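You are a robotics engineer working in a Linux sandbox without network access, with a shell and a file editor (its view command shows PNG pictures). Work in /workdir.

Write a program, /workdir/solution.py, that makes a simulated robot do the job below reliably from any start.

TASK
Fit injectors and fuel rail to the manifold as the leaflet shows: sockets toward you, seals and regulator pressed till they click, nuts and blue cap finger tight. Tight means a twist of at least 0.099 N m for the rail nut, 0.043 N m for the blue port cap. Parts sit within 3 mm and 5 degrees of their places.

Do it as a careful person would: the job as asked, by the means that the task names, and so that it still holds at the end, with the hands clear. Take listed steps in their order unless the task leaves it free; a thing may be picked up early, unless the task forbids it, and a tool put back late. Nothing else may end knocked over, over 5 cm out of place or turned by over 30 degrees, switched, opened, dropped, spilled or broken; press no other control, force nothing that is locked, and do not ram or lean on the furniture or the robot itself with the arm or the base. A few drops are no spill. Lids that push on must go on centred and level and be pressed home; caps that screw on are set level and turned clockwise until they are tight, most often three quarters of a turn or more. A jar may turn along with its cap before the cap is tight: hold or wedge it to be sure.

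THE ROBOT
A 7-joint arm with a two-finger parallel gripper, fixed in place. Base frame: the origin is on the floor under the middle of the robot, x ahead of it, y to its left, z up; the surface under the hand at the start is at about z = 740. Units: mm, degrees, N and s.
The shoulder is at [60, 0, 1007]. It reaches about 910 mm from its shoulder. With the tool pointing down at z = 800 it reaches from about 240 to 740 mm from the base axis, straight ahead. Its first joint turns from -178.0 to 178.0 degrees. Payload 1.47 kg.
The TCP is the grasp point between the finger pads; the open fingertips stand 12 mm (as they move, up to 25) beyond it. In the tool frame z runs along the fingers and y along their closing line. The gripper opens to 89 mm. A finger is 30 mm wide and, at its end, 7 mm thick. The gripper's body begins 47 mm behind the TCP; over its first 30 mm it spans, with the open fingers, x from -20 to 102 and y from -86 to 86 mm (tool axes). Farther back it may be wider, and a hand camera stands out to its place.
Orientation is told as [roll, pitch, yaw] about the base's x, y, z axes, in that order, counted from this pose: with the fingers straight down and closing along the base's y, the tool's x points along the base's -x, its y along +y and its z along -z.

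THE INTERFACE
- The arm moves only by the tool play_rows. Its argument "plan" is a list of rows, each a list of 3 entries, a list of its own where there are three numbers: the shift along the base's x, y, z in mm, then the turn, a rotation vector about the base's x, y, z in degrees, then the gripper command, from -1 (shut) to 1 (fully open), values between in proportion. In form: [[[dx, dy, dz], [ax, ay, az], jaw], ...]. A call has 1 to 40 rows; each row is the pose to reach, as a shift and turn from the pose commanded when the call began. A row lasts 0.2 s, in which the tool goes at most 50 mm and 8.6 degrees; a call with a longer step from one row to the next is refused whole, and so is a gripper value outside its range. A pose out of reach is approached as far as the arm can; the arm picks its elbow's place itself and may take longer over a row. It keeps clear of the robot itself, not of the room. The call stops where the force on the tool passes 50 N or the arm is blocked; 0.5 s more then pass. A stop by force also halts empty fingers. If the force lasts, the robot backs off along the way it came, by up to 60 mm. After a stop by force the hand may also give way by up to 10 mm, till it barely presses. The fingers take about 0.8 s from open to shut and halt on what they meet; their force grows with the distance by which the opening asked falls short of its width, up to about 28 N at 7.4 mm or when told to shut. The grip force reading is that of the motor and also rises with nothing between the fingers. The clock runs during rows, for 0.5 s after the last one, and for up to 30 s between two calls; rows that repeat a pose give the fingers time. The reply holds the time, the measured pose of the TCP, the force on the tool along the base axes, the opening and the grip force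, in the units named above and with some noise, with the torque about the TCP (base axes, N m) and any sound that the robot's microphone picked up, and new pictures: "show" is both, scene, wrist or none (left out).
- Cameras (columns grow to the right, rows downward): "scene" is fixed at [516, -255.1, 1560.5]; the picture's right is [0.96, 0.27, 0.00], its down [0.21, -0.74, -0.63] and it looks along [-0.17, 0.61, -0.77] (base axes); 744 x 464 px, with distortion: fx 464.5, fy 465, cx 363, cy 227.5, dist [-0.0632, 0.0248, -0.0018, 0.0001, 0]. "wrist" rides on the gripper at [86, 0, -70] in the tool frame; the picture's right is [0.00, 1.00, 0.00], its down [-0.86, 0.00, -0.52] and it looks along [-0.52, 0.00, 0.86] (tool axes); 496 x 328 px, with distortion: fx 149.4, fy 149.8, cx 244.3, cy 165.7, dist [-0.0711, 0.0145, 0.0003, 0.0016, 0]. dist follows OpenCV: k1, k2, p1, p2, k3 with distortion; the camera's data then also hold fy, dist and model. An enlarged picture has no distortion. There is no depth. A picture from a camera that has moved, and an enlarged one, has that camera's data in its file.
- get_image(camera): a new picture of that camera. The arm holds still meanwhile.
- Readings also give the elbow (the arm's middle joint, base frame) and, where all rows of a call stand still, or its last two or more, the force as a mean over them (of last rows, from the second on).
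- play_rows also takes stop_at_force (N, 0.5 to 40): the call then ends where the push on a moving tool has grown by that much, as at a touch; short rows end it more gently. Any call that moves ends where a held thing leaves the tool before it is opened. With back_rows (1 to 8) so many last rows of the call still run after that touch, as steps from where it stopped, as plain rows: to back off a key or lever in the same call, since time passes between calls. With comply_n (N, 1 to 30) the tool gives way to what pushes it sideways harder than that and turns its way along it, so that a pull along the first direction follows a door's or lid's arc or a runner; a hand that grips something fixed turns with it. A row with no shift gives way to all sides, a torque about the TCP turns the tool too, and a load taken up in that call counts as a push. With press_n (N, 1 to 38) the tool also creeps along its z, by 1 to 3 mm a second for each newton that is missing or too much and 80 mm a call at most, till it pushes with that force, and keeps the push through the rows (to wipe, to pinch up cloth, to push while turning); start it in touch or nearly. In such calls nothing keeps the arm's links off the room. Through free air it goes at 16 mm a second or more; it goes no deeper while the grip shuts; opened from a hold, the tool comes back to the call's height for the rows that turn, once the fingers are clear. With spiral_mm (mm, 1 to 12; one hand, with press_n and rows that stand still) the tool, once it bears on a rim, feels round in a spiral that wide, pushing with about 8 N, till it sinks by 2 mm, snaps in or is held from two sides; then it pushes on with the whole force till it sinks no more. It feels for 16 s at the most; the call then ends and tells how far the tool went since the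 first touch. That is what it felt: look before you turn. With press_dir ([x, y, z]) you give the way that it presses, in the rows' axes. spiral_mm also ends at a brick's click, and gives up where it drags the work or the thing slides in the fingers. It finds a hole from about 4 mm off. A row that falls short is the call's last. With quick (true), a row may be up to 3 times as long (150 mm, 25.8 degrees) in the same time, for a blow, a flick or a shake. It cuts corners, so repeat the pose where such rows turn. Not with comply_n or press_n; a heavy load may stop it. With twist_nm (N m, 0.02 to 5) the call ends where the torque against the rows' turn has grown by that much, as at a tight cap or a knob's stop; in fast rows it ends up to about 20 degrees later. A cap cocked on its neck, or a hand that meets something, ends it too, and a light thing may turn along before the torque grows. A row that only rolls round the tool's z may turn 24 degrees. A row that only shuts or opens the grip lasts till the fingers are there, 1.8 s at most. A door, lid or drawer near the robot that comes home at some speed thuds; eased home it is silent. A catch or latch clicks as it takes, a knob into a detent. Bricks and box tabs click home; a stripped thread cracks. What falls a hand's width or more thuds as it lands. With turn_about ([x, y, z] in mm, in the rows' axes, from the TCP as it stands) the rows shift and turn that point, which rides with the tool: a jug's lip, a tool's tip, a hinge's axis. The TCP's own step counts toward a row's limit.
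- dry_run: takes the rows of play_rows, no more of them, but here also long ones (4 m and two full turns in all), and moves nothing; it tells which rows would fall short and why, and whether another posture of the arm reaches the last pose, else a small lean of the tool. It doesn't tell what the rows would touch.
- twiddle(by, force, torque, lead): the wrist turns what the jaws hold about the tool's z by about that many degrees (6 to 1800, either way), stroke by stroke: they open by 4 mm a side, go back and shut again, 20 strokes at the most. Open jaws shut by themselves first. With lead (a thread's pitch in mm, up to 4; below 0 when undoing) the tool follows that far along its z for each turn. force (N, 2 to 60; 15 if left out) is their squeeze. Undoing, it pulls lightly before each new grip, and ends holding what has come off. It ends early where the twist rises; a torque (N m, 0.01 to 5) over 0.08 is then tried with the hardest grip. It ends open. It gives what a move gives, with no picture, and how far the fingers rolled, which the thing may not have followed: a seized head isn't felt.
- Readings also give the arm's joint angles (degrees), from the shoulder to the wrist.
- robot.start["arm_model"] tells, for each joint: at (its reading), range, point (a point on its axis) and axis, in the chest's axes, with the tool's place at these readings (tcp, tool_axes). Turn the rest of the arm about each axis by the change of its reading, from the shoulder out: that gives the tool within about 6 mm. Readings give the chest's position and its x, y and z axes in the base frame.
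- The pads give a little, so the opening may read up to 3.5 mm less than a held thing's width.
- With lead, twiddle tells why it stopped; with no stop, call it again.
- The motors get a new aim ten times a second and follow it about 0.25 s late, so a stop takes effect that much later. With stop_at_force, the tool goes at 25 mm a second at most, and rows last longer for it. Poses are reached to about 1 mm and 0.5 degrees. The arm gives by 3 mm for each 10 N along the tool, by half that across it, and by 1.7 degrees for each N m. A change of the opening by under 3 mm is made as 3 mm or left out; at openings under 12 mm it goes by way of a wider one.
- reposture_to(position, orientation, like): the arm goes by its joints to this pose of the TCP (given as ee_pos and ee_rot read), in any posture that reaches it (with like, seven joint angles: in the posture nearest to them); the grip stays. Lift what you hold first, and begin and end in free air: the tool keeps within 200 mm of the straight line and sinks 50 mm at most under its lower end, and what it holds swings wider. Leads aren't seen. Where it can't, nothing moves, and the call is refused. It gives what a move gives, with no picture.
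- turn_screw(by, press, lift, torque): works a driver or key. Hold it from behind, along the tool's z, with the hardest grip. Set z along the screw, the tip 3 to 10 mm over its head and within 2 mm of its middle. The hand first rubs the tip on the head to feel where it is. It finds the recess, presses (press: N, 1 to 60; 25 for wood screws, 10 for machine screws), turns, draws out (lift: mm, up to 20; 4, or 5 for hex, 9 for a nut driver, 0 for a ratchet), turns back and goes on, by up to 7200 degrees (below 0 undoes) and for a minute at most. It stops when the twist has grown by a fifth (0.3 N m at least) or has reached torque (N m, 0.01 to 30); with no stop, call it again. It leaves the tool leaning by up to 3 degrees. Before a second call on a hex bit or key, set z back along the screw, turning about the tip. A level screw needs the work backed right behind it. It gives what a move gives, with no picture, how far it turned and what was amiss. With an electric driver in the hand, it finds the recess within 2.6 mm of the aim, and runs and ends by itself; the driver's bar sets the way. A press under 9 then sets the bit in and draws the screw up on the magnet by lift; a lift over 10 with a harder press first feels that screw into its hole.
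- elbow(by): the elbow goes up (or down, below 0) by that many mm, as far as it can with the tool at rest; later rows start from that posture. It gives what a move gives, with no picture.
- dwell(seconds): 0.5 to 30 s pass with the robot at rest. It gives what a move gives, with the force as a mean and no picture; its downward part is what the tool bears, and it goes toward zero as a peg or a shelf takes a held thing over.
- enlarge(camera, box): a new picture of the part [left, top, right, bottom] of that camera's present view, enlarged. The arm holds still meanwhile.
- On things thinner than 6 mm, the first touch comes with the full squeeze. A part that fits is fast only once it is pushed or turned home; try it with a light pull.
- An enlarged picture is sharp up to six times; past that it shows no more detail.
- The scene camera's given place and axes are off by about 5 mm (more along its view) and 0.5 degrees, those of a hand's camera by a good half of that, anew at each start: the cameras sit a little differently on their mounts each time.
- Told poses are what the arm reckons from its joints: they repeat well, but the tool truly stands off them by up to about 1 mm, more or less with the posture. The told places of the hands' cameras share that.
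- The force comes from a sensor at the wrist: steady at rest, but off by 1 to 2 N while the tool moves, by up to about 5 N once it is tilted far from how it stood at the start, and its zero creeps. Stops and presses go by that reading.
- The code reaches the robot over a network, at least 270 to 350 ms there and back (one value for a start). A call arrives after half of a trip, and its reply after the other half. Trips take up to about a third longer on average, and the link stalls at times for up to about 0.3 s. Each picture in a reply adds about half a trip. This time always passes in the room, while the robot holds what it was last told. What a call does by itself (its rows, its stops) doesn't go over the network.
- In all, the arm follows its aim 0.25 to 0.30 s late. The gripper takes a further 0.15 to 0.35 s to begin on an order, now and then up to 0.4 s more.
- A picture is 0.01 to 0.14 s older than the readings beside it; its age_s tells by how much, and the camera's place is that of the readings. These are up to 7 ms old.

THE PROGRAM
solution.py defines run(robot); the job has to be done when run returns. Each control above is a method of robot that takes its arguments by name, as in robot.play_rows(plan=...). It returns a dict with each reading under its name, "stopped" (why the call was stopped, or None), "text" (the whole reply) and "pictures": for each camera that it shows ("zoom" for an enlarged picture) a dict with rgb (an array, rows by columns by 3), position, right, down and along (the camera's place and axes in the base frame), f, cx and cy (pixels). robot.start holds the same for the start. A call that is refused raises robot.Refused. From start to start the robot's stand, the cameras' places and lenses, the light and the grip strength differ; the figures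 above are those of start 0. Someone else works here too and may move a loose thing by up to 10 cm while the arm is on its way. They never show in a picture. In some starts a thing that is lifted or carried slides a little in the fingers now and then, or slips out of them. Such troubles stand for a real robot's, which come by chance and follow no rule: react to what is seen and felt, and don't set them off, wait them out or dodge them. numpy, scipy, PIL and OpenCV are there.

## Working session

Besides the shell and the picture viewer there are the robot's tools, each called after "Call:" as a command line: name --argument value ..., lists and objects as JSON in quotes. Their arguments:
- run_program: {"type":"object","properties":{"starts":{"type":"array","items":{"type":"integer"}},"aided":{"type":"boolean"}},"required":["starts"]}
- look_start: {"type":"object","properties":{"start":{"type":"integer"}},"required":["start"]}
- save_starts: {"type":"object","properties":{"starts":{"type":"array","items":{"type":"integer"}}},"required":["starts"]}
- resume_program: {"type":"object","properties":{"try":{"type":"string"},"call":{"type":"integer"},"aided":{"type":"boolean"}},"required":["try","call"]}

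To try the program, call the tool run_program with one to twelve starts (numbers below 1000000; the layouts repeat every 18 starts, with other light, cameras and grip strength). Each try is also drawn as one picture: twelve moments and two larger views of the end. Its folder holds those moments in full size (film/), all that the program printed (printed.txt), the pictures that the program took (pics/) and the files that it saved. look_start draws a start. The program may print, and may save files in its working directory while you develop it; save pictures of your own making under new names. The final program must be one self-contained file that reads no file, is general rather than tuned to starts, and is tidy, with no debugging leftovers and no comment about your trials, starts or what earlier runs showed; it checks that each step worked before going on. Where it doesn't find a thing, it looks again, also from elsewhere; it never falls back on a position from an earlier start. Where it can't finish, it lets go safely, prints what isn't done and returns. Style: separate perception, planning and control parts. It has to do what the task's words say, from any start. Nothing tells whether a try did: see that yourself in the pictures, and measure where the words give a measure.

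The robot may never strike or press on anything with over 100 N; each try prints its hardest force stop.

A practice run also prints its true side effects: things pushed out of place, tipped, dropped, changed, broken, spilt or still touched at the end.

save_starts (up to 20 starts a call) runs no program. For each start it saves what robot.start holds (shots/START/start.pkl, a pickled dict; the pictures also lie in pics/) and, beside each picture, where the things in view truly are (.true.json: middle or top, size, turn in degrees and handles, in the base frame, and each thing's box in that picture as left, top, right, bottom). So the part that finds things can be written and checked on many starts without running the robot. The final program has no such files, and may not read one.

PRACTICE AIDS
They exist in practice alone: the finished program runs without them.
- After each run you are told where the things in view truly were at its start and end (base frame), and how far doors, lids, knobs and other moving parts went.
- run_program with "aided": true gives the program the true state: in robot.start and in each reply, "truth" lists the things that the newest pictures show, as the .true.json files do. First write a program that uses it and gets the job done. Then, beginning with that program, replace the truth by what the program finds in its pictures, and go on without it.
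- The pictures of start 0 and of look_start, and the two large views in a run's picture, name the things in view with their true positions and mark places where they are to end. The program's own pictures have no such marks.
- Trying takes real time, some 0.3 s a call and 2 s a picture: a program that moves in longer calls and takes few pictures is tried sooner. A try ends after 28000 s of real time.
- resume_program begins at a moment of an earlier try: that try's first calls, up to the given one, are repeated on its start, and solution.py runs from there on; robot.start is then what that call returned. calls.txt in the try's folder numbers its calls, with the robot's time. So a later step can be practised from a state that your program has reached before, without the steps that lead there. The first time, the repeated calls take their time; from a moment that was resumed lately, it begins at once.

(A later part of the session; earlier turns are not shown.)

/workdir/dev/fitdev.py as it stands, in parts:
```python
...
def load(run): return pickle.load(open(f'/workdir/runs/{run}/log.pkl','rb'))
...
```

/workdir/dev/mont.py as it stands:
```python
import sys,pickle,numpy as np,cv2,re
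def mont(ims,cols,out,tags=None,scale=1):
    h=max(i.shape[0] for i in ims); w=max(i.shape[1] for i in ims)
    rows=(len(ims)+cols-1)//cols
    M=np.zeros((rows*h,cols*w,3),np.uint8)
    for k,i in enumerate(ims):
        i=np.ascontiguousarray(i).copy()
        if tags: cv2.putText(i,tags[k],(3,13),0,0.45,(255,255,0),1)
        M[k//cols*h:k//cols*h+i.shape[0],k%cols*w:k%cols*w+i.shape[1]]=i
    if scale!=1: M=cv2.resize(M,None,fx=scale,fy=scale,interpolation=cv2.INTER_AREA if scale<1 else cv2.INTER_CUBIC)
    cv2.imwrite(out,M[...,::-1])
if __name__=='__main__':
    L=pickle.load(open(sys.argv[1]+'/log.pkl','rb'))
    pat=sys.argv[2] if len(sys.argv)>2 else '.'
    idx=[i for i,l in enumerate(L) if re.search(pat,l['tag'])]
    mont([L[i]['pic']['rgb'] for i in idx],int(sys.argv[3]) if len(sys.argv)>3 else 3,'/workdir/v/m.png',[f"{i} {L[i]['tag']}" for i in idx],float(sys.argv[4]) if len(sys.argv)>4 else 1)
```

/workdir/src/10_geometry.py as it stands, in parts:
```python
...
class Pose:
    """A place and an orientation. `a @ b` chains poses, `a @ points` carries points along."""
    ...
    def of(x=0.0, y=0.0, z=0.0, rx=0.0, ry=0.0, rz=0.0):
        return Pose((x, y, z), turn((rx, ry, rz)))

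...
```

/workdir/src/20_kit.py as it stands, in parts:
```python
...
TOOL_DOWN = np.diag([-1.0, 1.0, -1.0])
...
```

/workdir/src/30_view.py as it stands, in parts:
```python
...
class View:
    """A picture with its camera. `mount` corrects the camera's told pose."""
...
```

Call:
run_program --starts '[0,1,2,3,5,6,7,8,10,13,15,16]' --aided true

```text
start 0: the program crashed; ended at 27 s after 14 calls; force stops 0; side effects: none; picture: runs/013_start0/film.png
truly, at the start (base frame, mm): yellow injector middle [233.0, 475.0, 790.0], turned -61.0 degrees; yellow injector middle [277.0, 499.0, 790.0], turned -61.0 degrees; yellow injector middle [321.0, 524.0, 790.0], turned -61.0 degrees; yellow injector middle [365.0, 548.0, 790.0], turned -61.0 degrees; rail spacer middle [553.0, 116.0, 769.0], turned -61.0 degrees; rail spacer middle [597.0, 140.0, 769.0], turned -61.0 degrees; red fuel rail middle [342.0, 233.0, 777.0], turned -61.0 degrees; black injector seal middle [267.0, 429.0, 760.0], turned -61.0 degrees; black injector seal middle [311.0, 453.0, 760.0], turned -61.0 degrees; black injector seal middle [354.0, 477.0, 760.0], turned -61.0 degrees; black injector seal middle [398.0, 501.0, 760.0], turned -61.0 degrees; rail nut middle [467.0, 66.0, 759.0], turned -61.0 degrees; rail nut middle [511.0, 90.0, 759.0], turned -61.0 degrees; pressure regulator middle [603.0, 78.0, 780.0], turned -61.0 degrees; blue port cap middle [522.0, 38.0, 761.0], turned -61.0 degrees
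truly, at the end (base frame, mm): yellow injector middle [277.0, 499.0, 790.0], turned -61.0 degrees; yellow injector middle [321.0, 524.0, 790.0], turned -61.0 degrees; rail spacer middle [553.0, 116.0, 769.0], turned -61.0 degrees; rail spacer middle [597.0, 140.0, 769.0], turned -61.0 degrees; red fuel rail middle [342.0, 233.0, 777.0], turned -61.0 degrees; black injector seal middle [267.0, 429.0, 760.0], turned -61.0 degrees; black injector seal middle [311.0, 453.0, 760.0], turned -61.0 degrees; rail nut middle [467.0, 66.0, 759.0], turned -61.0 degrees; rail nut middle [511.0, 90.0, 759.0], turned -61.0 degrees; pressure regulator middle [603.0, 78.0, 780.0], turned -61.0 degrees; blue port cap middle [522.0, 38.0, 761.0], turned -61.0 degrees; inlet manifold middle [437.0, 286.0, 830.0], turned -61.0 degrees; fuel rail kit board middle [415.0, 274.0, 756.0], turned -61.0 degrees; fuel rail leaflet middle [644.0, 504.0, 873.0], turned -45.0 degrees
[4 9s] find () -> S(P[0. 0. 0.]h-0.0l0.0,0.89,#2)
[14 27s] calib () RAISED Mishap the arm does not get to its goal
real 25 s
Traceback (most recent call last):
  File "solution.py", line 697, in run
    try: _run(_Spy(robot))
         ~~~~^^^^^^^^^^^^^
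  File "solution.py", line 621, in run
    f=Fitter(robot); f.find(); f.calib(); f.survey()
                               ~~~~~~~^^
  File "solution.py", line 687, in g
    try: r=f(self,*a,**kw)
           ~^^^^^^^^^^^^^^
  File "solution.py", line 606, in calib
    ax=seat.axes@tool_axes(h,p,r); self.arm.move(Pose(seat.place-d*ax[:,2],ax))
                                   ~~~~~~~~~~~~~^^^^^^^^^^^^^^^^^^^^^^^^^^^^^^^
  File "solution.py", line 544, in move
    raise Mishap("the arm does not get to its goal")
<run_path>.Mishap: the arm does not get to its goal

start 1: the program crashed; ended at 27 s after 14 calls; force stops 0; side effects: none; picture: runs/013_start1/film.png
truly, at the start (base frame, mm): yellow injector middle [466.0, 136.0, 790.0], turned -106.0 degrees; yellow injector middle [514.0, 122.0, 790.0], turned -106.0 degrees; yellow injector middle [562.0, 108.0, 790.0], turned -106.0 degrees; yellow injector middle [610.0, 94.0, 790.0], turned -106.0 degrees; rail spacer middle [438.0, -344.0, 769.0], turned -106.0 degrees; rail spacer middle [486.0, -358.0, 769.0], turned -106.0 degrees; red fuel rail middle [371.0, -112.0, 777.0], turned -106.0 degrees; black injector seal middle [456.0, 79.0, 760.0], turned -106.0 degrees; black injector seal middle [504.0, 65.0, 760.0], turned -106.0 degrees; black injector seal middle [552.0, 51.0, 760.0], turned -106.0 degrees; black injector seal middle [601.0, 38.0, 760.0], turned -106.0 degrees; rail nut middle [342.0, -319.0, 759.0], turned -106.0 degrees; rail nut middle [390.0, -332.0, 759.0], turned -106.0 degrees; pressure regulator middle [447.0, -406.0, 780.0], turned -106.0 degrees; blue port cap middle [361.0, -377.0, 761.0], turned -106.0 degrees; inlet manifold middle [476.0, -142.0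, 830.0], turned -106.0 degrees
truly, at the end (base frame, mm): yellow injector middle [466.0, 136.0, 790.0], turned -106.0 degrees; rail spacer middle [438.0, -344.0, 769.0], turned -106.0 degrees; rail spacer middle [486.0, -358.0, 769.0], turned -106.0 degrees; red fuel rail middle [371.0, -112.0, 777.0], turned -106.0 degrees; black injector seal middle [456.0, 79.0, 760.0], turned -106.0 degrees; rail nut middle [342.0, -319.0, 759.0], turned -106.0 degrees; rail nut middle [390.0, -332.0, 759.0], turned -106.0 degrees; pressure regulator middle [447.0, -406.0, 780.0], turned -106.0 degrees; blue port cap middle [361.0, -377.0, 761.0], turned -106.0 degrees; inlet manifold middle [476.0, -142.0, 830.0], turned -106.0 degrees; fuel rail kit board middle [452.0, -135.0, 756.0], turned -106.0 degrees; fuel rail leaflet middle [777.0, -134.0, 873.0], turned -90.0 degrees
[4 9s] find () -> S(P[0. 0. 0.]h0.0l0.0,0.91,#2)
[14 26s] calib () RAISED Mishap the arm does not get to its goal
real 25 s
Traceback (most recent call last):
  File "solution.py", line 697, in run
    try: _run(_Spy(robot))
         ~~~~^^^^^^^^^^^^^
  File "solution.py", line 621, in run
    f=Fitter(robot); f.find(); f.calib(); f.survey()
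                               ~~~~~~~^^
  File "solution.py", line 687, in g
    try: r=f(self,*a,**kw)
           ~^^^^^^^^^^^^^^
  File "solution.py", line 606, in calib
    ax=seat.axes@tool_axes(h,p,r); self.arm.move(Pose(seat.place-d*ax[:,2],ax))
                                   ~~~~~~~~~~~~~^^^^^^^^^^^^^^^^^^^^^^^^^^^^^^^
  File "solution.py", line 544, in move
    raise Mishap("the arm does not get to its goal")
<run_path>.Mishap: the arm does not get to its goal

start 2: the program ran to its end; ended at 112 s after 93 calls; force stops 0; side effects: none; picture: runs/013_start2/film.png
truly, at the start (base frame, mm): yellow injector middle [333.0, 475.0, 790.0], turned -61.0 degrees; yellow injector middle [377.0, 499.0, 790.0], turned -61.0 degrees; yellow injector middle [421.0, 524.0, 790.0], turned -61.0 degrees; yellow injector middle [465.0, 548.0, 790.0], turned -61.0 degrees; rail spacer middle [653.0, 116.0, 769.0], turned -61.0 degrees; rail spacer middle [697.0, 140.0, 769.0], turned -61.0 degrees; red fuel rail middle [442.0, 233.0, 777.0], turned -61.0 degrees; black injector seal middle [367.0, 429.0, 760.0], turned -61.0 degrees; black injector seal middle [411.0, 453.0, 760.0], turned -61.0 degrees; black injector seal middle [454.0, 477.0, 760.0], turned -61.0 degrees; black injector seal middle [498.0, 501.0, 760.0], turned -61.0 degrees; rail nut middle [567.0, 66.0, 759.0], turned -61.0 degrees; rail nut middle [611.0, 90.0, 759.0], turned -61.0 degrees; pressure regulator middle [703.0, 78.0, 780.0], turned -61.0 degrees; blue port cap middle [622.0, 38.0, 761.0], turned -61.0 degrees; inlet manifold middle [537.0, 286.0, 830.0], turned -61.0 degrees
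truly, at the end (base frame, mm): yellow injector middle [333.0, 475.0, 790.0], turned -61.0 degrees; yellow injector middle [377.0, 499.0, 790.0], turned -61.0 degrees; yellow injector middle [421.0, 524.0, 790.0], turned -61.0 degrees; yellow injector middle [465.0, 548.0, 790.0], turned -61.0 degrees; rail spacer middle [653.0, 116.0, 769.0], turned -61.0 degrees; rail spacer middle [697.0, 140.0, 769.0], turned -61.0 degrees; red fuel rail middle [442.0, 233.0, 777.0], turned -61.0 degrees; black injector seal middle [367.0, 429.0, 760.0], turned -61.0 degrees; black injector seal middle [411.0, 453.0, 760.0], turned -61.0 degrees; black injector seal middle [454.0, 477.0, 760.0], turned -61.0 degrees; black injector seal middle [498.0, 501.0, 760.0], turned -61.0 degrees; rail nut middle [567.0, 66.0, 759.0], turned -61.0 degrees; rail nut middle [611.0, 90.0, 759.0], turned -61.0 degrees; pressure regulator middle [703.0, 78.0, 780.0], turned -61.0 degrees; blue port cap middle [622.0, 38.0, 761.0], turned -61.0 degrees; inlet manifold middle [537.0, 286.0, 830.0], turned -61.0 degrees
[4 9s] find () -> S(P[0. 0. 0.]h-0.0l0.0,0.96,#2)
[31 49s] calib () -> ([-8.74  0.18  5.76],[ 0.15  3.25 -4.94],[511.69 270.35 753.2 ],0.15,(1.00,0.97,0.98,0.75,0.84,0.69,0.83,0.84,0.87,0.98,0.79,0.95,0.84))
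[43 61s] survey () -> None
[52 73s] multi ((-250,-49),200,(((-264,-49,45),30),((-207,-49,6),20)),(180,90,0)) -> None
[64 83s] multi ((-110,-50),200,(((-136,-90,40),20),((-84,26,150),20),((-84,-64,33),20)),(0,90,180)) -> None
[76 94s] multi ((110,-50),200,(((136,-90,40),20),((84,26,150),20),((84,-64,33),20)),(180,90,0)) -> None
[91 106s] multi ((235,0),200,(((206,0,6),20),((205,50,20),20),((258,-15,8),20),((262,75,30),30)),(0,90,180)) -> None
real 98 s

start 3: the program crashed; ended at 26 s after 14 calls; force stops 0; side effects: none; picture: runs/013_start3/film.png
truly, at the start (base frame, mm): yellow injector middle [333.0, 525.0, 790.0], turned -61.0 degrees; yellow injector middle [377.0, 549.0, 790.0], turned -61.0 degrees; yellow injector middle [421.0, 574.0, 790.0], turned -61.0 degrees; yellow injector middle [465.0, 598.0, 790.0], turned -61.0 degrees; rail spacer middle [653.0, 166.0, 769.0], turned -61.0 degrees; rail spacer middle [697.0, 190.0, 769.0], turned -61.0 degrees; red fuel rail middle [441.0, 283.0, 777.0], turned -61.0 degrees; black injector seal middle [367.0, 479.0, 760.0], turned -61.0 degrees; black injector seal middle [411.0, 503.0, 760.0], turned -61.0 degrees; black injector seal middle [454.0, 527.0, 760.0], turned -61.0 degrees; black injector seal middle [498.0, 551.0, 760.0], turned -61.0 degrees; rail nut middle [567.0, 116.0, 759.0], turned -61.0 degrees; rail nut middle [611.0, 140.0, 759.0], turned -61.0 degrees; pressure regulator middle [703.0, 128.0, 780.0], turned -61.0 degrees; blue port cap middle [622.0, 88.0, 761.0], turned -61.0 degrees; inlet manifold middle [537.0, 336.0, 830.0], turned -61.0 degrees
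truly, at the end (base frame, mm): yellow injector middle [333.0, 525.0, 790.0], turned -61.0 degrees; yellow injector middle [377.0, 549.0, 790.0], turned -61.0 degrees; yellow injector middle [421.0, 574.0, 790.0], turned -61.0 degrees; yellow injector middle [465.0, 598.0, 790.0], turned -61.0 degrees; rail spacer middle [653.0, 166.0, 769.0], turned -61.0 degrees; rail spacer middle [697.0, 190.0, 769.0], turned -61.0 degrees; red fuel rail middle [441.0, 283.0, 777.0], turned -61.0 degrees; black injector seal middle [367.0, 479.0, 760.0], turned -61.0 degrees; black injector seal middle [411.0, 503.0, 760.0], turned -61.0 degrees; black injector seal middle [454.0, 527.0, 760.0], turned -61.0 degrees; black injector seal middle [498.0, 551.0, 760.0], turned -61.0 degrees; rail nut middle [567.0, 116.0, 759.0], turned -61.0 degrees; rail nut middle [611.0, 140.0, 759.0], turned -61.0 degrees; pressure regulator middle [703.0, 128.0, 780.0], turned -61.0 degrees; blue port cap middle [622.0, 88.0, 761.0], turned -61.0 degrees; inlet manifold middle [537.0, 336.0, 830.0], turned -61.0 degrees
[4 9s] find () -> S(P[0. 0. 0.]h0.0l0.0,0.95,#2)
[14 26s] calib () RAISED Mishap the arm does not get to its goal
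real 26 s
Traceback (most recent call last):
  File "solution.py", line 697, in run
    try: _run(_Spy(robot))
         ~~~~^^^^^^^^^^^^^
  File "solution.py", line 621, in run
    f=Fitter(robot); f.find(); f.calib(); f.survey()
                               ~~~~~~~^^
  File "solution.py", line 687, in g
    try: r=f(self,*a,**kw)
           ~^^^^^^^^^^^^^^
  File "solution.py", line 606, in calib
    ax=seat.axes@tool_axes(h,p,r); self.arm.move(Pose(seat.place-d*ax[:,2],ax))
                                   ~~~~~~~~~~~~~^^^^^^^^^^^^^^^^^^^^^^^^^^^^^^^
  File "solution.py", line 544, in move
    raise Mishap("the arm does not get to its goal")
<run_path>.Mishap: the arm does not get to its goal

start 5: the program ran to its end; ended at 110 s after 93 calls; force stops 0; side effects: none; picture: runs/013_start5/film.png
truly, at the start (base frame, mm): yellow injector middle [234.0, 575.0, 790.0], turned -61.0 degrees; yellow injector middle [277.0, 599.0, 790.0], turned -61.0 degrees; yellow injector middle [321.0, 624.0, 790.0], turned -61.0 degrees; yellow injector middle [365.0, 648.0, 790.0], turned -61.0 degrees; rail spacer middle [554.0, 216.0, 769.0], turned -61.0 degrees; rail spacer middle [597.0, 240.0, 769.0], turned -61.0 degrees; red fuel rail middle [342.0, 333.0, 777.0], turned -61.0 degrees; black injector seal middle [267.0, 529.0, 760.0], turned -61.0 degrees; black injector seal middle [311.0, 553.0, 760.0], turned -61.0 degrees; black injector seal middle [354.0, 577.0, 760.0], turned -61.0 degrees; black injector seal middle [398.0, 601.0, 760.0], turned -61.0 degrees; rail nut middle [467.0, 166.0, 759.0], turned -61.0 degrees; rail nut middle [511.0, 190.0, 759.0], turned -61.0 degrees; pressure regulator middle [603.0, 178.0,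 780.0], turned -61.0 degrees; blue port cap middle [522.0, 138.0, 761.0], turned -61.0 degrees; inlet manifold middle [437.0, 386.0, 830.0], turned -61.0 degrees
truly, at the end (base frame, mm): yellow injector middle [234.0, 575.0, 790.0], turned -61.0 degrees; yellow injector middle [277.0, 599.0, 790.0], turned -61.0 degrees; yellow injector middle [321.0, 624.0, 790.0], turned -61.0 degrees; yellow injector middle [365.0, 648.0, 790.0], turned -61.0 degrees; rail spacer middle [554.0, 216.0, 769.0], turned -61.0 degrees; rail spacer middle [597.0, 240.0, 769.0], turned -61.0 degrees; red fuel rail middle [342.0, 333.0, 777.0], turned -61.0 degrees; black injector seal middle [267.0, 529.0, 760.0], turned -61.0 degrees; black injector seal middle [311.0, 553.0, 760.0], turned -61.0 degrees; black injector seal middle [354.0, 577.0, 760.0], turned -61.0 degrees; black injector seal middle [398.0, 601.0, 760.0], turned -61.0 degrees; rail nut middle [467.0, 166.0, 759.0], turned -61.0 degrees; rail nut middle [511.0, 190.0, 759.0], turned -61.0 degrees; pressure regulator middle [603.0, 178.0, 780.0], turned -61.0 degrees; blue port cap middle [522.0, 138.0, 761.0], turned -61.0 degrees; inlet manifold middle [437.0, 386.0, 830.0], turned -61.0 degrees
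[4 10s] find () -> S(P[0. 0. 0.]h0.0l0.0,0.89,#2)
[31 49s] calib () -> ([-2.29  1.46 -5.42],[ 0.19 -0.28  0.24],[410.24 372.13 753.32],0.11,(0.96,0.93,0.92,0.74,0.80,0.63,0.73,0.73,0.38,0.99,0.56,0.84,0.73))
[43 60s] survey () -> None
[52 72s] multi ((-250,-49),200,(((-264,-49,45),30),((-207,-49,6),20)),(180,90,0)) -> None
[64 82s] multi ((-110,-50),200,(((-136,-90,40),20),((-84,26,150),20),((-84,-64,33),20)),(0,90,180)) -> None
[76 92s] multi ((110,-50),200,(((136,-90,40),20),((84,26,150),20),((84,-64,33),20)),(180,90,0)) -> None
[91 104s] multi ((235,0),200,(((206,0,6),20),((205,50,20),20),((258,-15,8),20),((262,75,30),30)),(0,90,180)) -> None
real 95 s

start 6: the program crashed; ended at 27 s after 14 calls; force stops 0; side effects: none; picture: runs/013_start6/film.png
truly, at the start (base frame, mm): yellow injector middle [334.0, 575.0, 790.0], turned -61.0 degrees; yellow injector middle [377.0, 599.0, 790.0], turned -61.0 degrees; yellow injector middle [421.0, 624.0, 790.0], turned -61.0 degrees; yellow injector middle [465.0, 648.0, 790.0], turned -61.0 degrees; rail spacer middle [654.0, 216.0, 769.0], turned -61.0 degrees; rail spacer middle [697.0, 240.0, 769.0], turned -61.0 degrees; red fuel rail middle [442.0, 333.0, 777.0], turned -61.0 degrees; black injector seal middle [367.0, 529.0, 760.0], turned -61.0 degrees; black injector seal middle [411.0, 553.0, 760.0], turned -61.0 degrees; black injector seal middle [454.0, 577.0, 760.0], turned -61.0 degrees; black injector seal middle [498.0, 601.0, 760.0], turned -61.0 degrees; rail nut middle [567.0, 166.0, 759.0], turned -61.0 degrees; rail nut middle [611.0, 190.0, 759.0], turned -61.0 degrees; pressure regulator middle [703.0, 178.0, 780.0], turned -61.0 degrees; blue port cap middle [622.0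, 138.0, 761.0], turned -61.0 degrees
truly, at the end (base frame, mm): yellow injector middle [334.0, 575.0, 790.0], turned -61.0 degrees; yellow injector middle [377.0, 599.0, 790.0], turned -61.0 degrees; yellow injector middle [421.0, 624.0, 790.0], turned -61.0 degrees; yellow injector middle [465.0, 648.0, 790.0], turned -61.0 degrees; rail spacer middle [654.0, 216.0, 769.0], turned -61.0 degrees; rail spacer middle [697.0, 240.0, 769.0], turned -61.0 degrees; red fuel rail middle [442.0, 333.0, 777.0], turned -61.0 degrees; black injector seal middle [367.0, 529.0, 760.0], turned -61.0 degrees; black injector seal middle [411.0, 553.0, 760.0], turned -61.0 degrees; black injector seal middle [454.0, 577.0, 760.0], turned -61.0 degrees; black injector seal middle [498.0, 601.0, 760.0], turned -61.0 degrees; rail nut middle [567.0, 166.0, 759.0], turned -61.0 degrees; rail nut middle [611.0, 190.0, 759.0], turned -61.0 degrees; pressure regulator middle [703.0, 178.0, 780.0], turned -61.0 degrees; blue port cap middle [622.0, 138.0, 761.0], turned -61.0 degrees; inlet manifold middle [537.0, 386.0, 830.0], turned -61.0 degrees
[4 9s] find () -> S(P[0. 0. 0.]h-0.0l0.0,0.92,#2)
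[14 27s] calib () RAISED Mishap the arm does not get to its goal
real 26 s
Traceback (most recent call last):
  File "solution.py", line 697, in run
    try: _run(_Spy(robot))
         ~~~~^^^^^^^^^^^^^
  File "solution.py", line 621, in run
    f=Fitter(robot); f.find(); f.calib(); f.survey()
                               ~~~~~~~^^
  File "solution.py", line 687, in g
    try: r=f(self,*a,**kw)
           ~^^^^^^^^^^^^^^
  File "solution.py", line 606, in calib
    ax=seat.axes@tool_axes(h,p,r); self.arm.move(Pose(seat.place-d*ax[:,2],ax))
                                   ~~~~~~~~~~~~~^^^^^^^^^^^^^^^^^^^^^^^^^^^^^^^
  File "solution.py", line 544, in move
    raise Mishap("the arm does not get to its goal")
<run_path>.Mishap: the arm does not get to its goal

start 7: the program ran to its end; ended at 114 s after 93 calls; force stops 0; side effects: none; picture: runs/013_start7/film.png
truly, at the start (base frame, mm): yellow injector middle [233.0, 475.0, 790.0], turned -61.0 degrees; yellow injector middle [277.0, 499.0, 790.0], turned -61.0 degrees; yellow injector middle [321.0, 524.0, 790.0], turned -61.0 degrees; yellow injector middle [365.0, 548.0, 790.0], turned -61.0 degrees; rail spacer middle [553.0, 116.0, 769.0], turned -61.0 degrees; rail spacer middle [597.0, 140.0, 769.0], turned -61.0 degrees; red fuel rail middle [342.0, 233.0, 777.0], turned -61.0 degrees; black injector seal middle [267.0, 429.0, 760.0], turned -61.0 degrees; black injector seal middle [311.0, 453.0, 760.0], turned -61.0 degrees; black injector seal middle [354.0, 477.0, 760.0], turned -61.0 degrees; black injector seal middle [398.0, 501.0, 760.0], turned -61.0 degrees; rail nut middle [467.0, 66.0, 759.0], turned -61.0 degrees; rail nut middle [511.0, 90.0, 759.0],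 turned -61.0 degrees; pressure regulator middle [603.0, 78.0, 780.0], turned -61.0 degrees; blue port cap middle [522.0, 38.0, 761.0], turned -61.0 degrees; inlet manifold middle [437.0, 286.0, 830.0], turned -61.0 degrees
truly, at the end (base frame, mm): yellow injector middle [233.0, 475.0, 790.0], turned -61.0 degrees; yellow injector middle [277.0, 499.0, 790.0], turned -61.0 degrees; yellow injector middle [321.0, 524.0, 790.0], turned -61.0 degrees; yellow injector middle [365.0, 548.0, 790.0], turned -61.0 degrees; rail spacer middle [553.0, 116.0, 769.0], turned -61.0 degrees; rail spacer middle [597.0, 140.0, 769.0], turned -61.0 degrees; red fuel rail middle [342.0, 233.0, 777.0], turned -61.0 degrees; black injector seal middle [267.0, 429.0, 760.0], turned -61.0 degrees; black injector seal middle [311.0, 453.0, 760.0], turned -61.0 degrees; black injector seal middle [354.0, 477.0, 760.0], turned -61.0 degrees; black injector seal middle [398.0, 501.0, 760.0], turned -61.0 degrees; rail nut middle [467.0, 66.0, 759.0], turned -61.0 degrees; rail nut middle [511.0, 90.0, 759.0], turned -61.0 degrees; pressure regulator middle [603.0, 78.0, 780.0], turned -61.0 degrees; blue port cap middle [522.0, 38.0, 761.0], turned -61.0 degrees; inlet manifold middle [437.0, 286.0, 830.0], turned -61.0 degrees
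[4 9s] find () -> S(P[0. 0. 0.]h-0.0l0.0,0.86,#2)
[31 49s] calib () -> ([ 2.54 -2.    0.64],[ 0.26 -0.41  0.19],[411.27 271.81 752.68],0.12,(1.00,0.95,0.92,0.63,0.80,0.64,0.70,0.77,0.77,0.98,0.43,0.95,0.88))
[43 62s] survey () -> None
[52 73s] multi ((-250,-49),200,(((-264,-49,45),30),((-207,-49,6),20)),(180,90,0)) -> None
[64 84s] multi ((-110,-50),200,(((-136,-90,40),20),((-84,26,150),20),((-84,-64,33),20)),(0,90,180)) -> None
[76 96s] multi ((110,-50),200,(((136,-90,40),20),((84,26,150),20),((84,-64,33),20)),(180,90,0)) -> None
[91 108s] multi ((235,0),200,(((206,0,6),20),((205,50,20),20),((258,-15,8),20),((262,75,30),30)),(0,90,180)) -> None
real 100 s

start 8: the program crashed; ended at 25 s after 14 calls; force stops 0; side effects: none; picture: runs/013_start8/film.png
truly, at the start (base frame, mm): yellow injector middle [466.0, 136.0, 790.0], turned -106.0 degrees; yellow injector middle [514.0, 122.0, 790.0], turned -106.0 degrees; yellow injector middle [562.0, 108.0, 790.0], turned -106.0 degrees; yellow injector middle [610.0, 94.0, 790.0], turned -106.0 degrees; rail spacer middle [438.0, -344.0, 769.0], turned -106.0 degrees; rail spacer middle [486.0, -358.0, 769.0], turned -106.0 degrees; red fuel rail middle [371.0, -112.0, 777.0], turned -106.0 degrees; black injector seal middle [456.0, 79.0, 760.0], turned -106.0 degrees; black injector seal middle [504.0, 65.0, 760.0], turned -106.0 degrees; black injector seal middle [552.0, 51.0, 760.0], turned -106.0 degrees; black injector seal middle [601.0, 37.0, 760.0], turned -106.0 degrees; rail nut middle [342.0, -319.0, 759.0], turned -106.0 degrees; rail nut middle [390.0, -333.0, 759.0], turned -106.0 degrees; pressure regulator middle [446.0, -406.0, 780.0], turned -106.0 degrees; blue port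 cap middle [361.0, -377.0, 761.0], turned -106.0 degrees
truly, at the end (base frame, mm): yellow injector middle [466.0, 136.0, 790.0], turned -106.0 degrees; yellow injector middle [562.0, 108.0, 790.0], turned -106.0 degrees; yellow injector middle [610.0, 94.0, 790.0], turned -106.0 degrees; rail spacer middle [438.0, -344.0, 769.0], turned -106.0 degrees; rail spacer middle [486.0, -358.0, 769.0], turned -106.0 degrees; red fuel rail middle [371.0, -112.0, 777.0], turned -106.0 degrees; black injector seal middle [456.0, 79.0, 760.0], turned -106.0 degrees; black injector seal middle [504.0, 65.0, 760.0], turned -106.0 degrees; black injector seal middle [552.0, 51.0, 760.0], turned -106.0 degrees; rail nut middle [342.0, -319.0, 759.0], turned -106.0 degrees; rail nut middle [390.0, -333.0, 759.0], turned -106.0 degrees; pressure regulator middle [446.0, -406.0, 780.0], turned -106.0 degrees; blue port cap middle [361.0, -377.0, 761.0], turned -106.0 degrees; inlet manifold middle [476.0, -142.0, 830.0], turned -106.0 degrees; fuel rail kit board middle [452.0, -135.0, 756.0], turned -106.0 degrees; fuel rail leaflet middle [777.0, -134.0, 873.0], turned -90.0 degrees
[4 9s] find () -> S(P[0. 0. 0.]h0.0l0.0,0.89,#2)
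[14 25s] calib () RAISED Mishap the arm does not get to its goal
real 24 s
Traceback (most recent call last):
  File "solution.py", line 697, in run
    try: _run(_Spy(robot))
         ~~~~^^^^^^^^^^^^^
  File "solution.py", line 621, in run
    f=Fitter(robot); f.find(); f.calib(); f.survey()
                               ~~~~~~~^^
  File "solution.py", line 687, in g
    try: r=f(self,*a,**kw)
           ~^^^^^^^^^^^^^^
  File "solution.py", line 606, in calib
    ax=seat.axes@tool_axes(h,p,r); self.arm.move(Pose(seat.place-d*ax[:,2],ax))
                                   ~~~~~~~~~~~~~^^^^^^^^^^^^^^^^^^^^^^^^^^^^^^^
  File "solution.py", line 544, in move
    raise Mishap("the arm does not get to its goal")
<run_path>.Mishap: the arm does not get to its goal

start 10: the program ran to its end; ended at 118 s after 94 calls; force stops 0; side effects: none; picture: runs/013_start10/film.png
truly, at the start (base frame, mm): yellow injector middle [333.0, 525.0, 790.0], turned -61.0 degrees; yellow injector middle [377.0, 549.0, 790.0], turned -61.0 degrees; yellow injector middle [421.0, 574.0, 790.0], turned -61.0 degrees; yellow injector middle [465.0, 598.0, 790.0], turned -61.0 degrees; rail spacer middle [654.0, 166.0, 769.0], turned -61.0 degrees; rail spacer middle [697.0, 190.0, 769.0], turned -61.0 degrees; red fuel rail middle [442.0, 283.0, 777.0], turned -61.0 degrees; black injector seal middle [367.0, 479.0, 760.0], turned -61.0 degrees; black injector seal middle [411.0, 503.0, 760.0], turned -61.0 degrees; black injector seal middle [454.0, 527.0, 760.0], turned -61.0 degrees; black injector seal middle [498.0, 551.0, 760.0], turned -61.0 degrees; rail nut middle [567.0, 116.0, 759.0], turned -61.0 degrees; rail nut middle [611.0, 140.0, 759.0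], turned -61.0 degrees; pressure regulator middle [703.0, 128.0, 780.0], turned -61.0 degrees; blue port cap middle [622.0, 88.0, 761.0], turned -61.0 degrees
truly, at the end (base frame, mm): yellow injector middle [333.0, 525.0, 790.0], turned -61.0 degrees; yellow injector middle [377.0, 549.0, 790.0], turned -61.0 degrees; yellow injector middle [421.0, 574.0, 790.0], turned -61.0 degrees; yellow injector middle [465.0, 598.0, 790.0], turned -61.0 degrees; rail spacer middle [654.0, 166.0, 769.0], turned -61.0 degrees; rail spacer middle [697.0, 190.0, 769.0], turned -61.0 degrees; red fuel rail middle [442.0, 283.0, 777.0], turned -61.0 degrees; black injector seal middle [367.0, 479.0, 760.0], turned -61.0 degrees; black injector seal middle [411.0, 503.0, 760.0], turned -61.0 degrees; black injector seal middle [454.0, 527.0, 760.0], turned -61.0 degrees; black injector seal middle [498.0, 551.0, 760.0], turned -61.0 degrees; rail nut middle [567.0, 116.0, 759.0], turned -61.0 degrees; rail nut middle [611.0, 140.0, 759.0], turned -61.0 degrees; pressure regulator middle [703.0, 128.0, 780.0], turned -61.0 degrees; blue port cap middle [622.0, 88.0, 761.0], turned -61.0 degrees; inlet manifold middle [537.0, 336.0, 830.0], turned -61.0 degrees
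[4 8s] find () -> S(P[0. 0. 0.]h0.0l0.0,0.94,#2)
[32 52s] calib () -> ([2.03 1.78 6.48],[-0.11 -0.57  1.09],[511.24 322.25 753.25],0.11,(1.00,0.98,0.96,0.75,0.84,0.70,0.80,0.84,0.85,0.95,0.80,0.90,0.87))
[44 64s] survey () -> None
[53 76s] multi ((-250,-49),200,(((-264,-49,45),30),((-207,-49,6),20)),(180,90,0)) -> None
[65 87s] multi ((-110,-50),200,(((-136,-90,40),20),((-84,26,150),20),((-84,-64,33),20)),(0,90,180)) -> None
[77 99s] multi ((110,-50),200,(((136,-90,40),20),((84,26,150),20),((84,-64,33),20)),(180,90,0)) -> None
[92 112s] multi ((235,0),200,(((206,0,6),20),((205,50,20),20),((258,-15,8),20),((262,75,30),30)),(0,90,180)) -> None
real 100 s

start 13: the program crashed; ended at 26 s after 14 calls; force stops 0; side effects: none; picture: runs/013_start13/film.png
truly, at the start (base frame, mm): yellow injector middle [334.0, 575.0, 790.0], turned -61.0 degrees; yellow injector middle [377.0, 599.0, 790.0], turned -61.0 degrees; yellow injector middle [421.0, 624.0, 790.0], turned -61.0 degrees; yellow injector middle [465.0, 648.0, 790.0], turned -61.0 degrees; rail spacer middle [654.0, 216.0, 769.0], turned -61.0 degrees; rail spacer middle [697.0, 240.0, 769.0], turned -61.0 degrees; red fuel rail middle [442.0, 333.0, 777.0], turned -61.0 degrees; black injector seal middle [367.0, 529.0, 760.0], turned -61.0 degrees; black injector seal middle [411.0, 553.0, 760.0], turned -61.0 degrees; black injector seal middle [454.0, 577.0, 760.0], turned -61.0 degrees; black injector seal middle [498.0, 601.0, 760.0], turned -61.0 degrees; rail nut middle [567.0, 166.0, 759.0], turned -61.0 degrees; rail nut middle [611.0, 190.0, 759.0], turned -61.0 degrees; pressure regulator middle [703.0, 178.0, 780.0], turned -61.0 degrees; blue port cap middle [622.0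, 138.0, 761.0], turned -61.0 degrees
truly, at the end (base frame, mm): yellow injector middle [421.0, 624.0, 790.0], turned -61.0 degrees; yellow injector middle [465.0, 648.0, 790.0], turned -61.0 degrees; rail spacer middle [654.0, 216.0, 769.0], turned -61.0 degrees; rail spacer middle [697.0, 240.0, 769.0], turned -61.0 degrees; red fuel rail middle [442.0, 333.0, 777.0], turned -61.0 degrees; black injector seal middle [411.0, 553.0, 760.0], turned -61.0 degrees; black injector seal middle [454.0, 577.0, 760.0], turned -61.0 degrees; black injector seal middle [498.0, 601.0, 760.0], turned -61.0 degrees; rail nut middle [567.0, 166.0, 759.0], turned -61.0 degrees; rail nut middle [611.0, 190.0, 759.0], turned -61.0 degrees; pressure regulator middle [703.0, 178.0, 780.0], turned -61.0 degrees; blue port cap middle [622.0, 138.0, 761.0], turned -61.0 degrees; inlet manifold middle [537.0, 386.0, 830.0], turned -61.0 degrees; fuel rail kit board middle [515.0, 374.0, 756.0], turned -61.0 degrees; fuel rail leaflet middle [744.0, 604.0, 873.0], turned -45.0 degrees
[4 9s] find () -> S(P[0. 0. 0.]h-0.0l0.0,0.92,#2)
[14 26s] calib () RAISED Mishap the arm does not get to its goal
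real 25 s
Traceback (most recent call last):
  File "solution.py", line 697, in run
    try: _run(_Spy(robot))
         ~~~~^^^^^^^^^^^^^
  File "solution.py", line 621, in run
    f=Fitter(robot); f.find(); f.calib(); f.survey()
                               ~~~~~~~^^
  File "solution.py", line 687, in g
    try: r=f(self,*a,**kw)
           ~^^^^^^^^^^^^^^
  File "solution.py", line 606, in calib
    ax=seat.axes@tool_axes(h,p,r); self.arm.move(Pose(seat.place-d*ax[:,2],ax))
                                   ~~~~~~~~~~~~~^^^^^^^^^^^^^^^^^^^^^^^^^^^^^^^
  File "solution.py", line 544, in move
    raise Mishap("the arm does not get to its goal")
<run_path>.Mishap: the arm does not get to its goal

start 15: the program crashed; ended at 26 s after 14 calls; force stops 0; side effects: none; picture: runs/013_start15/film.png
truly, at the start (base frame, mm): yellow injector middle [234.0, 575.0, 790.0], turned -61.0 degrees; yellow injector middle [277.0, 599.0, 790.0], turned -61.0 degrees; yellow injector middle [321.0, 624.0, 790.0], turned -61.0 degrees; yellow injector middle [365.0, 648.0, 790.0], turned -61.0 degrees; rail spacer middle [554.0, 216.0, 769.0], turned -61.0 degrees; rail spacer middle [597.0, 240.0, 769.0], turned -61.0 degrees; red fuel rail middle [342.0, 333.0, 777.0], turned -61.0 degrees; black injector seal middle [267.0, 529.0, 760.0], turned -61.0 degrees; black injector seal middle [311.0, 553.0, 760.0], turned -61.0 degrees; black injector seal middle [354.0, 577.0, 760.0], turned -61.0 degrees; black injector seal middle [398.0, 601.0, 760.0], turned -61.0 degrees; rail nut middle [467.0, 166.0, 759.0], turned -61.0 degrees; rail nut middle [511.0, 190.0, 759.0], turned -61.0 degrees; pressure regulator middle [603.0, 178.0, 780.0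], turned -61.0 degrees; blue port cap middle [522.0, 138.0, 761.0], turned -61.0 degrees
truly, at the end (base frame, mm): yellow injector middle [234.0, 575.0, 790.0], turned -61.0 degrees; yellow injector middle [277.0, 599.0, 790.0], turned -61.0 degrees; yellow injector middle [321.0, 624.0, 790.0], turned -61.0 degrees; yellow injector middle [365.0, 648.0, 790.0], turned -61.0 degrees; rail spacer middle [554.0, 216.0, 769.0], turned -61.0 degrees; rail spacer middle [597.0, 240.0, 769.0], turned -61.0 degrees; red fuel rail middle [342.0, 333.0, 777.0], turned -61.0 degrees; black injector seal middle [267.0, 529.0, 760.0], turned -61.0 degrees; black injector seal middle [311.0, 553.0, 760.0], turned -61.0 degrees; black injector seal middle [354.0, 577.0, 760.0], turned -61.0 degrees; black injector seal middle [398.0, 601.0, 760.0], turned -61.0 degrees; rail nut middle [467.0, 166.0, 759.0], turned -61.0 degrees; rail nut middle [511.0, 190.0, 759.0], turned -61.0 degrees; pressure regulator middle [603.0, 178.0, 780.0], turned -61.0 degrees; blue port cap middle [522.0, 138.0, 761.0], turned -61.0 degrees; inlet manifold middle [437.0, 386.0, 830.0], turned -61.0 degrees
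[4 8s] find () -> S(P[0. 0. 0.]h-0.0l0.0,0.94,#2)
[14 25s] calib () RAISED Mishap the arm does not get to its goal
real 24 s
Traceback (most recent call last):
  File "solution.py", line 697, in run
    try: _run(_Spy(robot))
         ~~~~^^^^^^^^^^^^^
  File "solution.py", line 621, in run
    f=Fitter(robot); f.find(); f.calib(); f.survey()
                               ~~~~~~~^^
  File "solution.py", line 687, in g
    try: r=f(self,*a,**kw)
           ~^^^^^^^^^^^^^^
  File "solution.py", line 606, in calib
    ax=seat.axes@tool_axes(h,p,r); self.arm.move(Pose(seat.place-d*ax[:,2],ax))
                                   ~~~~~~~~~~~~~^^^^^^^^^^^^^^^^^^^^^^^^^^^^^^^
  File "solution.py", line 544, in move
    raise Mishap("the arm does not get to its goal")
<run_path>.Mishap: the arm does not get to its goal

start 16: the program crashed; ended at 42 s after 23 calls; force stops 0; side effects: none; picture: runs/013_start16/film.png
truly, at the start (base frame, mm): yellow injector middle [334.0, 575.0, 790.0], turned -61.0 degrees; yellow injector middle [377.0, 599.0, 790.0], turned -61.0 degrees; yellow injector middle [421.0, 624.0, 790.0], turned -61.0 degrees; yellow injector middle [465.0, 648.0, 790.0], turned -61.0 degrees; rail spacer middle [654.0, 216.0, 769.0], turned -61.0 degrees; rail spacer middle [697.0, 240.0, 769.0], turned -61.0 degrees; red fuel rail middle [442.0, 333.0, 777.0], turned -61.0 degrees; black injector seal middle [367.0, 529.0, 760.0], turned -61.0 degrees; black injector seal middle [411.0, 553.0, 760.0], turned -61.0 degrees; black injector seal middle [454.0, 577.0, 760.0], turned -61.0 degrees; black injector seal middle [498.0, 601.0, 760.0], turned -61.0 degrees; rail nut middle [567.0, 166.0, 759.0], turned -61.0 degrees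; rail nut middle [611.0, 190.0, 759.0], turned -61.0 degrees; pressure regulator middle [703.0, 178.0, 780.0], turned -61.0 degrees; blue port cap middle [622.0, 138.0, 761.0], turned -61.0 degrees; inlet manifold middle [537.0, 386.0, 830.0], turned -61.0 degrees
truly, at the end (base frame, mm): yellow injector middle [334.0, 575.0, 790.0], turned -61.0 degrees; yellow injector middle [377.0, 599.0, 790.0], turned -61.0 degrees; yellow injector middle [421.0, 624.0, 790.0], turned -61.0 degrees; rail spacer middle [654.0, 216.0, 769.0], turned -61.0 degrees; rail spacer middle [697.0, 240.0, 769.0], turned -61.0 degrees; red fuel rail middle [442.0, 333.0, 777.0], turned -61.0 degrees; black injector seal middle [367.0, 529.0, 760.0], turned -61.0 degrees; black injector seal middle [411.0, 553.0, 760.0], turned -61.0 degrees; black injector seal middle [454.0, 577.0, 760.0], turned -61.0 degrees; black injector seal middle [498.0, 601.0, 760.0], turned -61.0 degrees; rail nut middle [567.0, 166.0, 759.0], turned -61.0 degrees; rail nut middle [611.0, 190.0, 759.0], turned -61.0 degrees; pressure regulator middle [703.0, 178.0, 780.0], turned -61.0 degrees; blue port cap middle [622.0, 138.0, 761.0], turned -61.0 degrees; inlet manifold middle [537.0, 386.0, 830.0], turned -61.0 degrees; fuel rail kit board middle [515.0, 374.0, 756.0], turned -61.0 degrees
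[4 9s] find () -> S(P[0. 0. 0.]h0.0l0.0,0.91,#2)
[23 42s] calib () RAISED Mishap the arm does not get to its goal
real 37 s
Traceback (most recent call last):
  File "solution.py", line 697, in run
    try: _run(_Spy(robot))
         ~~~~^^^^^^^^^^^^^
  File "solution.py", line 621, in run
    f=Fitter(robot); f.find(); f.calib(); f.survey()
                               ~~~~~~~^^
  File "solution.py", line 687, in g
    try: r=f(self,*a,**kw)
           ~^^^^^^^^^^^^^^
  File "solution.py", line 606, in calib
    ax=seat.axes@tool_axes(h,p,r); self.arm.move(Pose(seat.place-d*ax[:,2],ax))
                                   ~~~~~~~~~~~~~^^^^^^^^^^^^^^^^^^^^^^^^^^^^^^^
  File "solution.py", line 544, in move
    raise Mishap("the arm does not get to its goal")
<run_path>.Mishap: the arm does not get to its goal
```

```bash
cd /workdir; ls -l --time-style=full-iso runs/013_*/log.pkl | awk '{print $7,$9}'
cat > dev/L.py <<'E'
import glob,sys,pickle,time
exec(''.join(open(f).read() for f in sorted(glob.glob('/workdir/src/*.py')))+open('/workdir/dev/fitdev.py').read())
class Run:
    def __init__(s,name):
        s.name=name; s.log=pickle.load(open(f'/workdir/runs/{name}/log.pkl','rb'))
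        s.pics=[l for l in s.log if l['k']=='pic']; s.calls=[l for l in s.log if l['k']=='call']; s.fits=[l for l in s.log if l['k']=='fit']
        t=[x for x in s.calls[0]['reply'].get('truth',[]) if 'red' in x['name']]
        if t: s.K=Pose.of(*t[0]['centre'][:2],754,0,0,t[0]['yaw'])@Pose.of(0,77.4,0)
    def pic(s,i):
        p=dict(s.pics[i]['pic']); p['rgb']=cv2.imdecode(np.frombuffer(p['png'],np.uint8),1); return p
    def view(s,i,mount=None): return View(s.pic(i),mount)
    def fitview(s,f,k=0):
        v=s.view(f['id'][k]); v.camera=Pose(*f['cam'][k]); return v
    def tool(s,i):
        r=s.pics[i]['reading']; return Pose(r['ee_pos'],Rotation.from_euler('xyz',r['ee_rot'],degrees=True).as_matrix()@TOOL_DOWN)
E
cat > an.py <<'E'
exec(open('dev/L.py').read())
r=Run('013_start0')
for c in r.calls[1:]:
    p=c['reply']
    if 'ee_pos' in p: print(c['call'],c['name'],len(c['kw'].get('plan',[])),np.array(c['kw'].get('plan',[[0,0]])[-1][1]),p['ee_pos'],p['ee_rot'],p['joint angles'],[l[:200] for l in p['text'].split('\n') if 'short' in l or 'limit' in l])
print(r.calls[-1]['reply']['text']); print(r.calls[-1]['reply'].keys())
E
python3 an.py
```

```text
14:44:23.305360092 runs/013_start0/log.pkl
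14:44:08.592892568 runs/013_start1/log.pkl
14:45:36.717112102 runs/013_start10/log.pkl
14:44:07.366146621 runs/013_start13/log.pkl
14:44:06.024507871 runs/013_start15/log.pkl
14:44:04.026449822 runs/013_start16/log.pkl
14:45:36.789112105 runs/013_start2/log.pkl
14:43:53.889107765 runs/013_start3/log.pkl
14:45:34.385112003 runs/013_start5/log.pkl
14:44:07.858369873 runs/013_start6/log.pkl
14:45:09.869110969 runs/013_start7/log.pkl
14:43:53.961107768 runs/013_start8/log.pkl
1 reposture_to 0 0 [358.7, 243.2, 1033.5] [-0.2, -0.1, -152.1] [39.4, -18.1, -0.3, 124.3, 0.1, 73.8, 11.1] []
2 play_rows 3 [-0.13 -0.18  0.1 ] [357.7, 242.8, 1033.8] [0.3, -0.1, -152.0] [39.4, -18.2, 0.0, 124.3, -0.3, 74.1, 11.4] []
3 play_rows 1 [0. 0. 0.] [357.8, 242.8, 1033.8] [0.3, -0.1, -152.0] [39.4, -18.2, 0.0, 124.3, -0.3, 74.1, 11.4] []
5 play_rows 6 [0.08 0.01 0.86] [470.2, 159.7, 1038.8] [0.0, 0.2, -150.9] [32.3, -7.9, -10.3, 113.6, -1.4, 73.9, -6.6] []
7 play_rows 7 [  0.02   0.05 -90.06] [469.4, 160.7, 1038.2] [0.1, 0.3, 118.8] [25.6, -7.6, -3.8, 113.4, -0.8, 74.2, 83.3] []
9 play_rows 7 [   0.02   -0.09 -139.99] [468.7, 161.0, 1039.2] [0.1, -0.2, -21.2] [-87.1, -69.7, 60.1, 107.8, 59.9, 109.6, 175.5] []
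10 play_rows 4 [  0.    -0.03 -40.  ] [467.3, 158.9, 1037.5] [-0.2, 0.2, -32.9] [-122.5, -104.6, 27.0, 105.1, 92.0, 154.0, 175.4] ['out of reach, approached as far as the arm can: row 1 (row 1: joint 7 at its end (1 is at the shoulder); short by 2.0 mm and 8.0 degrees)']
11 play_rows 6 [ -0.01  -0.29 -28.24] [467.3, 159.0, 1037.3] [-0.2, 0.1, -32.9] [-122.5, -104.7, 27.0, 105.1, 92.1, 154.0, 175.4] ['out of reach, approached as far as the arm can: row 1 (row 1: joint 7 at its end (1 is at the shoulder); short by 1.0 mm and 7.0 degrees)']
13 play_rows 6 [  0.06  -0.22 -28.24] [467.3, 159.0, 1037.4] [-0.2, 0.1, -32.9] [-122.5, -104.6, 27.0, 105.1, 92.1, 154.1, 175.4] ['out of reach, approached as far as the arm can: row 1 (row 1: joint 7 at its end (1 is at the shoulder); short by 35.0 mm and 7.0 degrees)']
14 play_rows 6 [  0.06  -0.22 -28.24] [467.3, 159.0, 1037.4] [-0.2, 0.1, -32.9] [-122.5, -104.6, 27.0, 105.1, 92.1, 154.1, 175.4] ['out of reach, approached as far as the arm can: row 1 (row 1: joint 7 at its end (1 is at the shoulder); short by 35.0 mm and 7.0 degrees)']
time: 26.9
ee_pos: [467.3, 159.0, 1037.4]
ee_rot: [-0.2, 0.1, -32.9]
ft_force: [0.0, 0.3, -0.1]
torque: [-0.06, 0.0, 0.0]
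grip_width: 20.4
grip_force: 0.1
joint angles: [-122.5, -104.6, 27.0, 105.1, 92.1, 154.1, 175.4]
elbow: [238.9, 235.9, 978.1]
out of reach, approached as far as the arm can: row 1 (row 1: joint 7 at its end (1 is at the shoulder); short by 35.0 mm and 7.0 degrees)
joints allow a turn about the tool's z of: [0.0, -320.0]
chest position: [0.1, -0.0, 1007.1]
chest axes: [[1.0, 0.0, 0.0], [0.0, 1.0, 0.0], [0.0, 0.0, 1.0]]
dict_keys(['stopped', 'text', 'time', 'ee_pos', 'ee_rot', 'ft_force', 'torque', 'grip_width', 'grip_force', 'joint angles', 'elbow', 'out of reach, approached as far as the arm can', "joints allow a turn about the tool's z of", 'chest position', 'chest axes', 'truth'])
```

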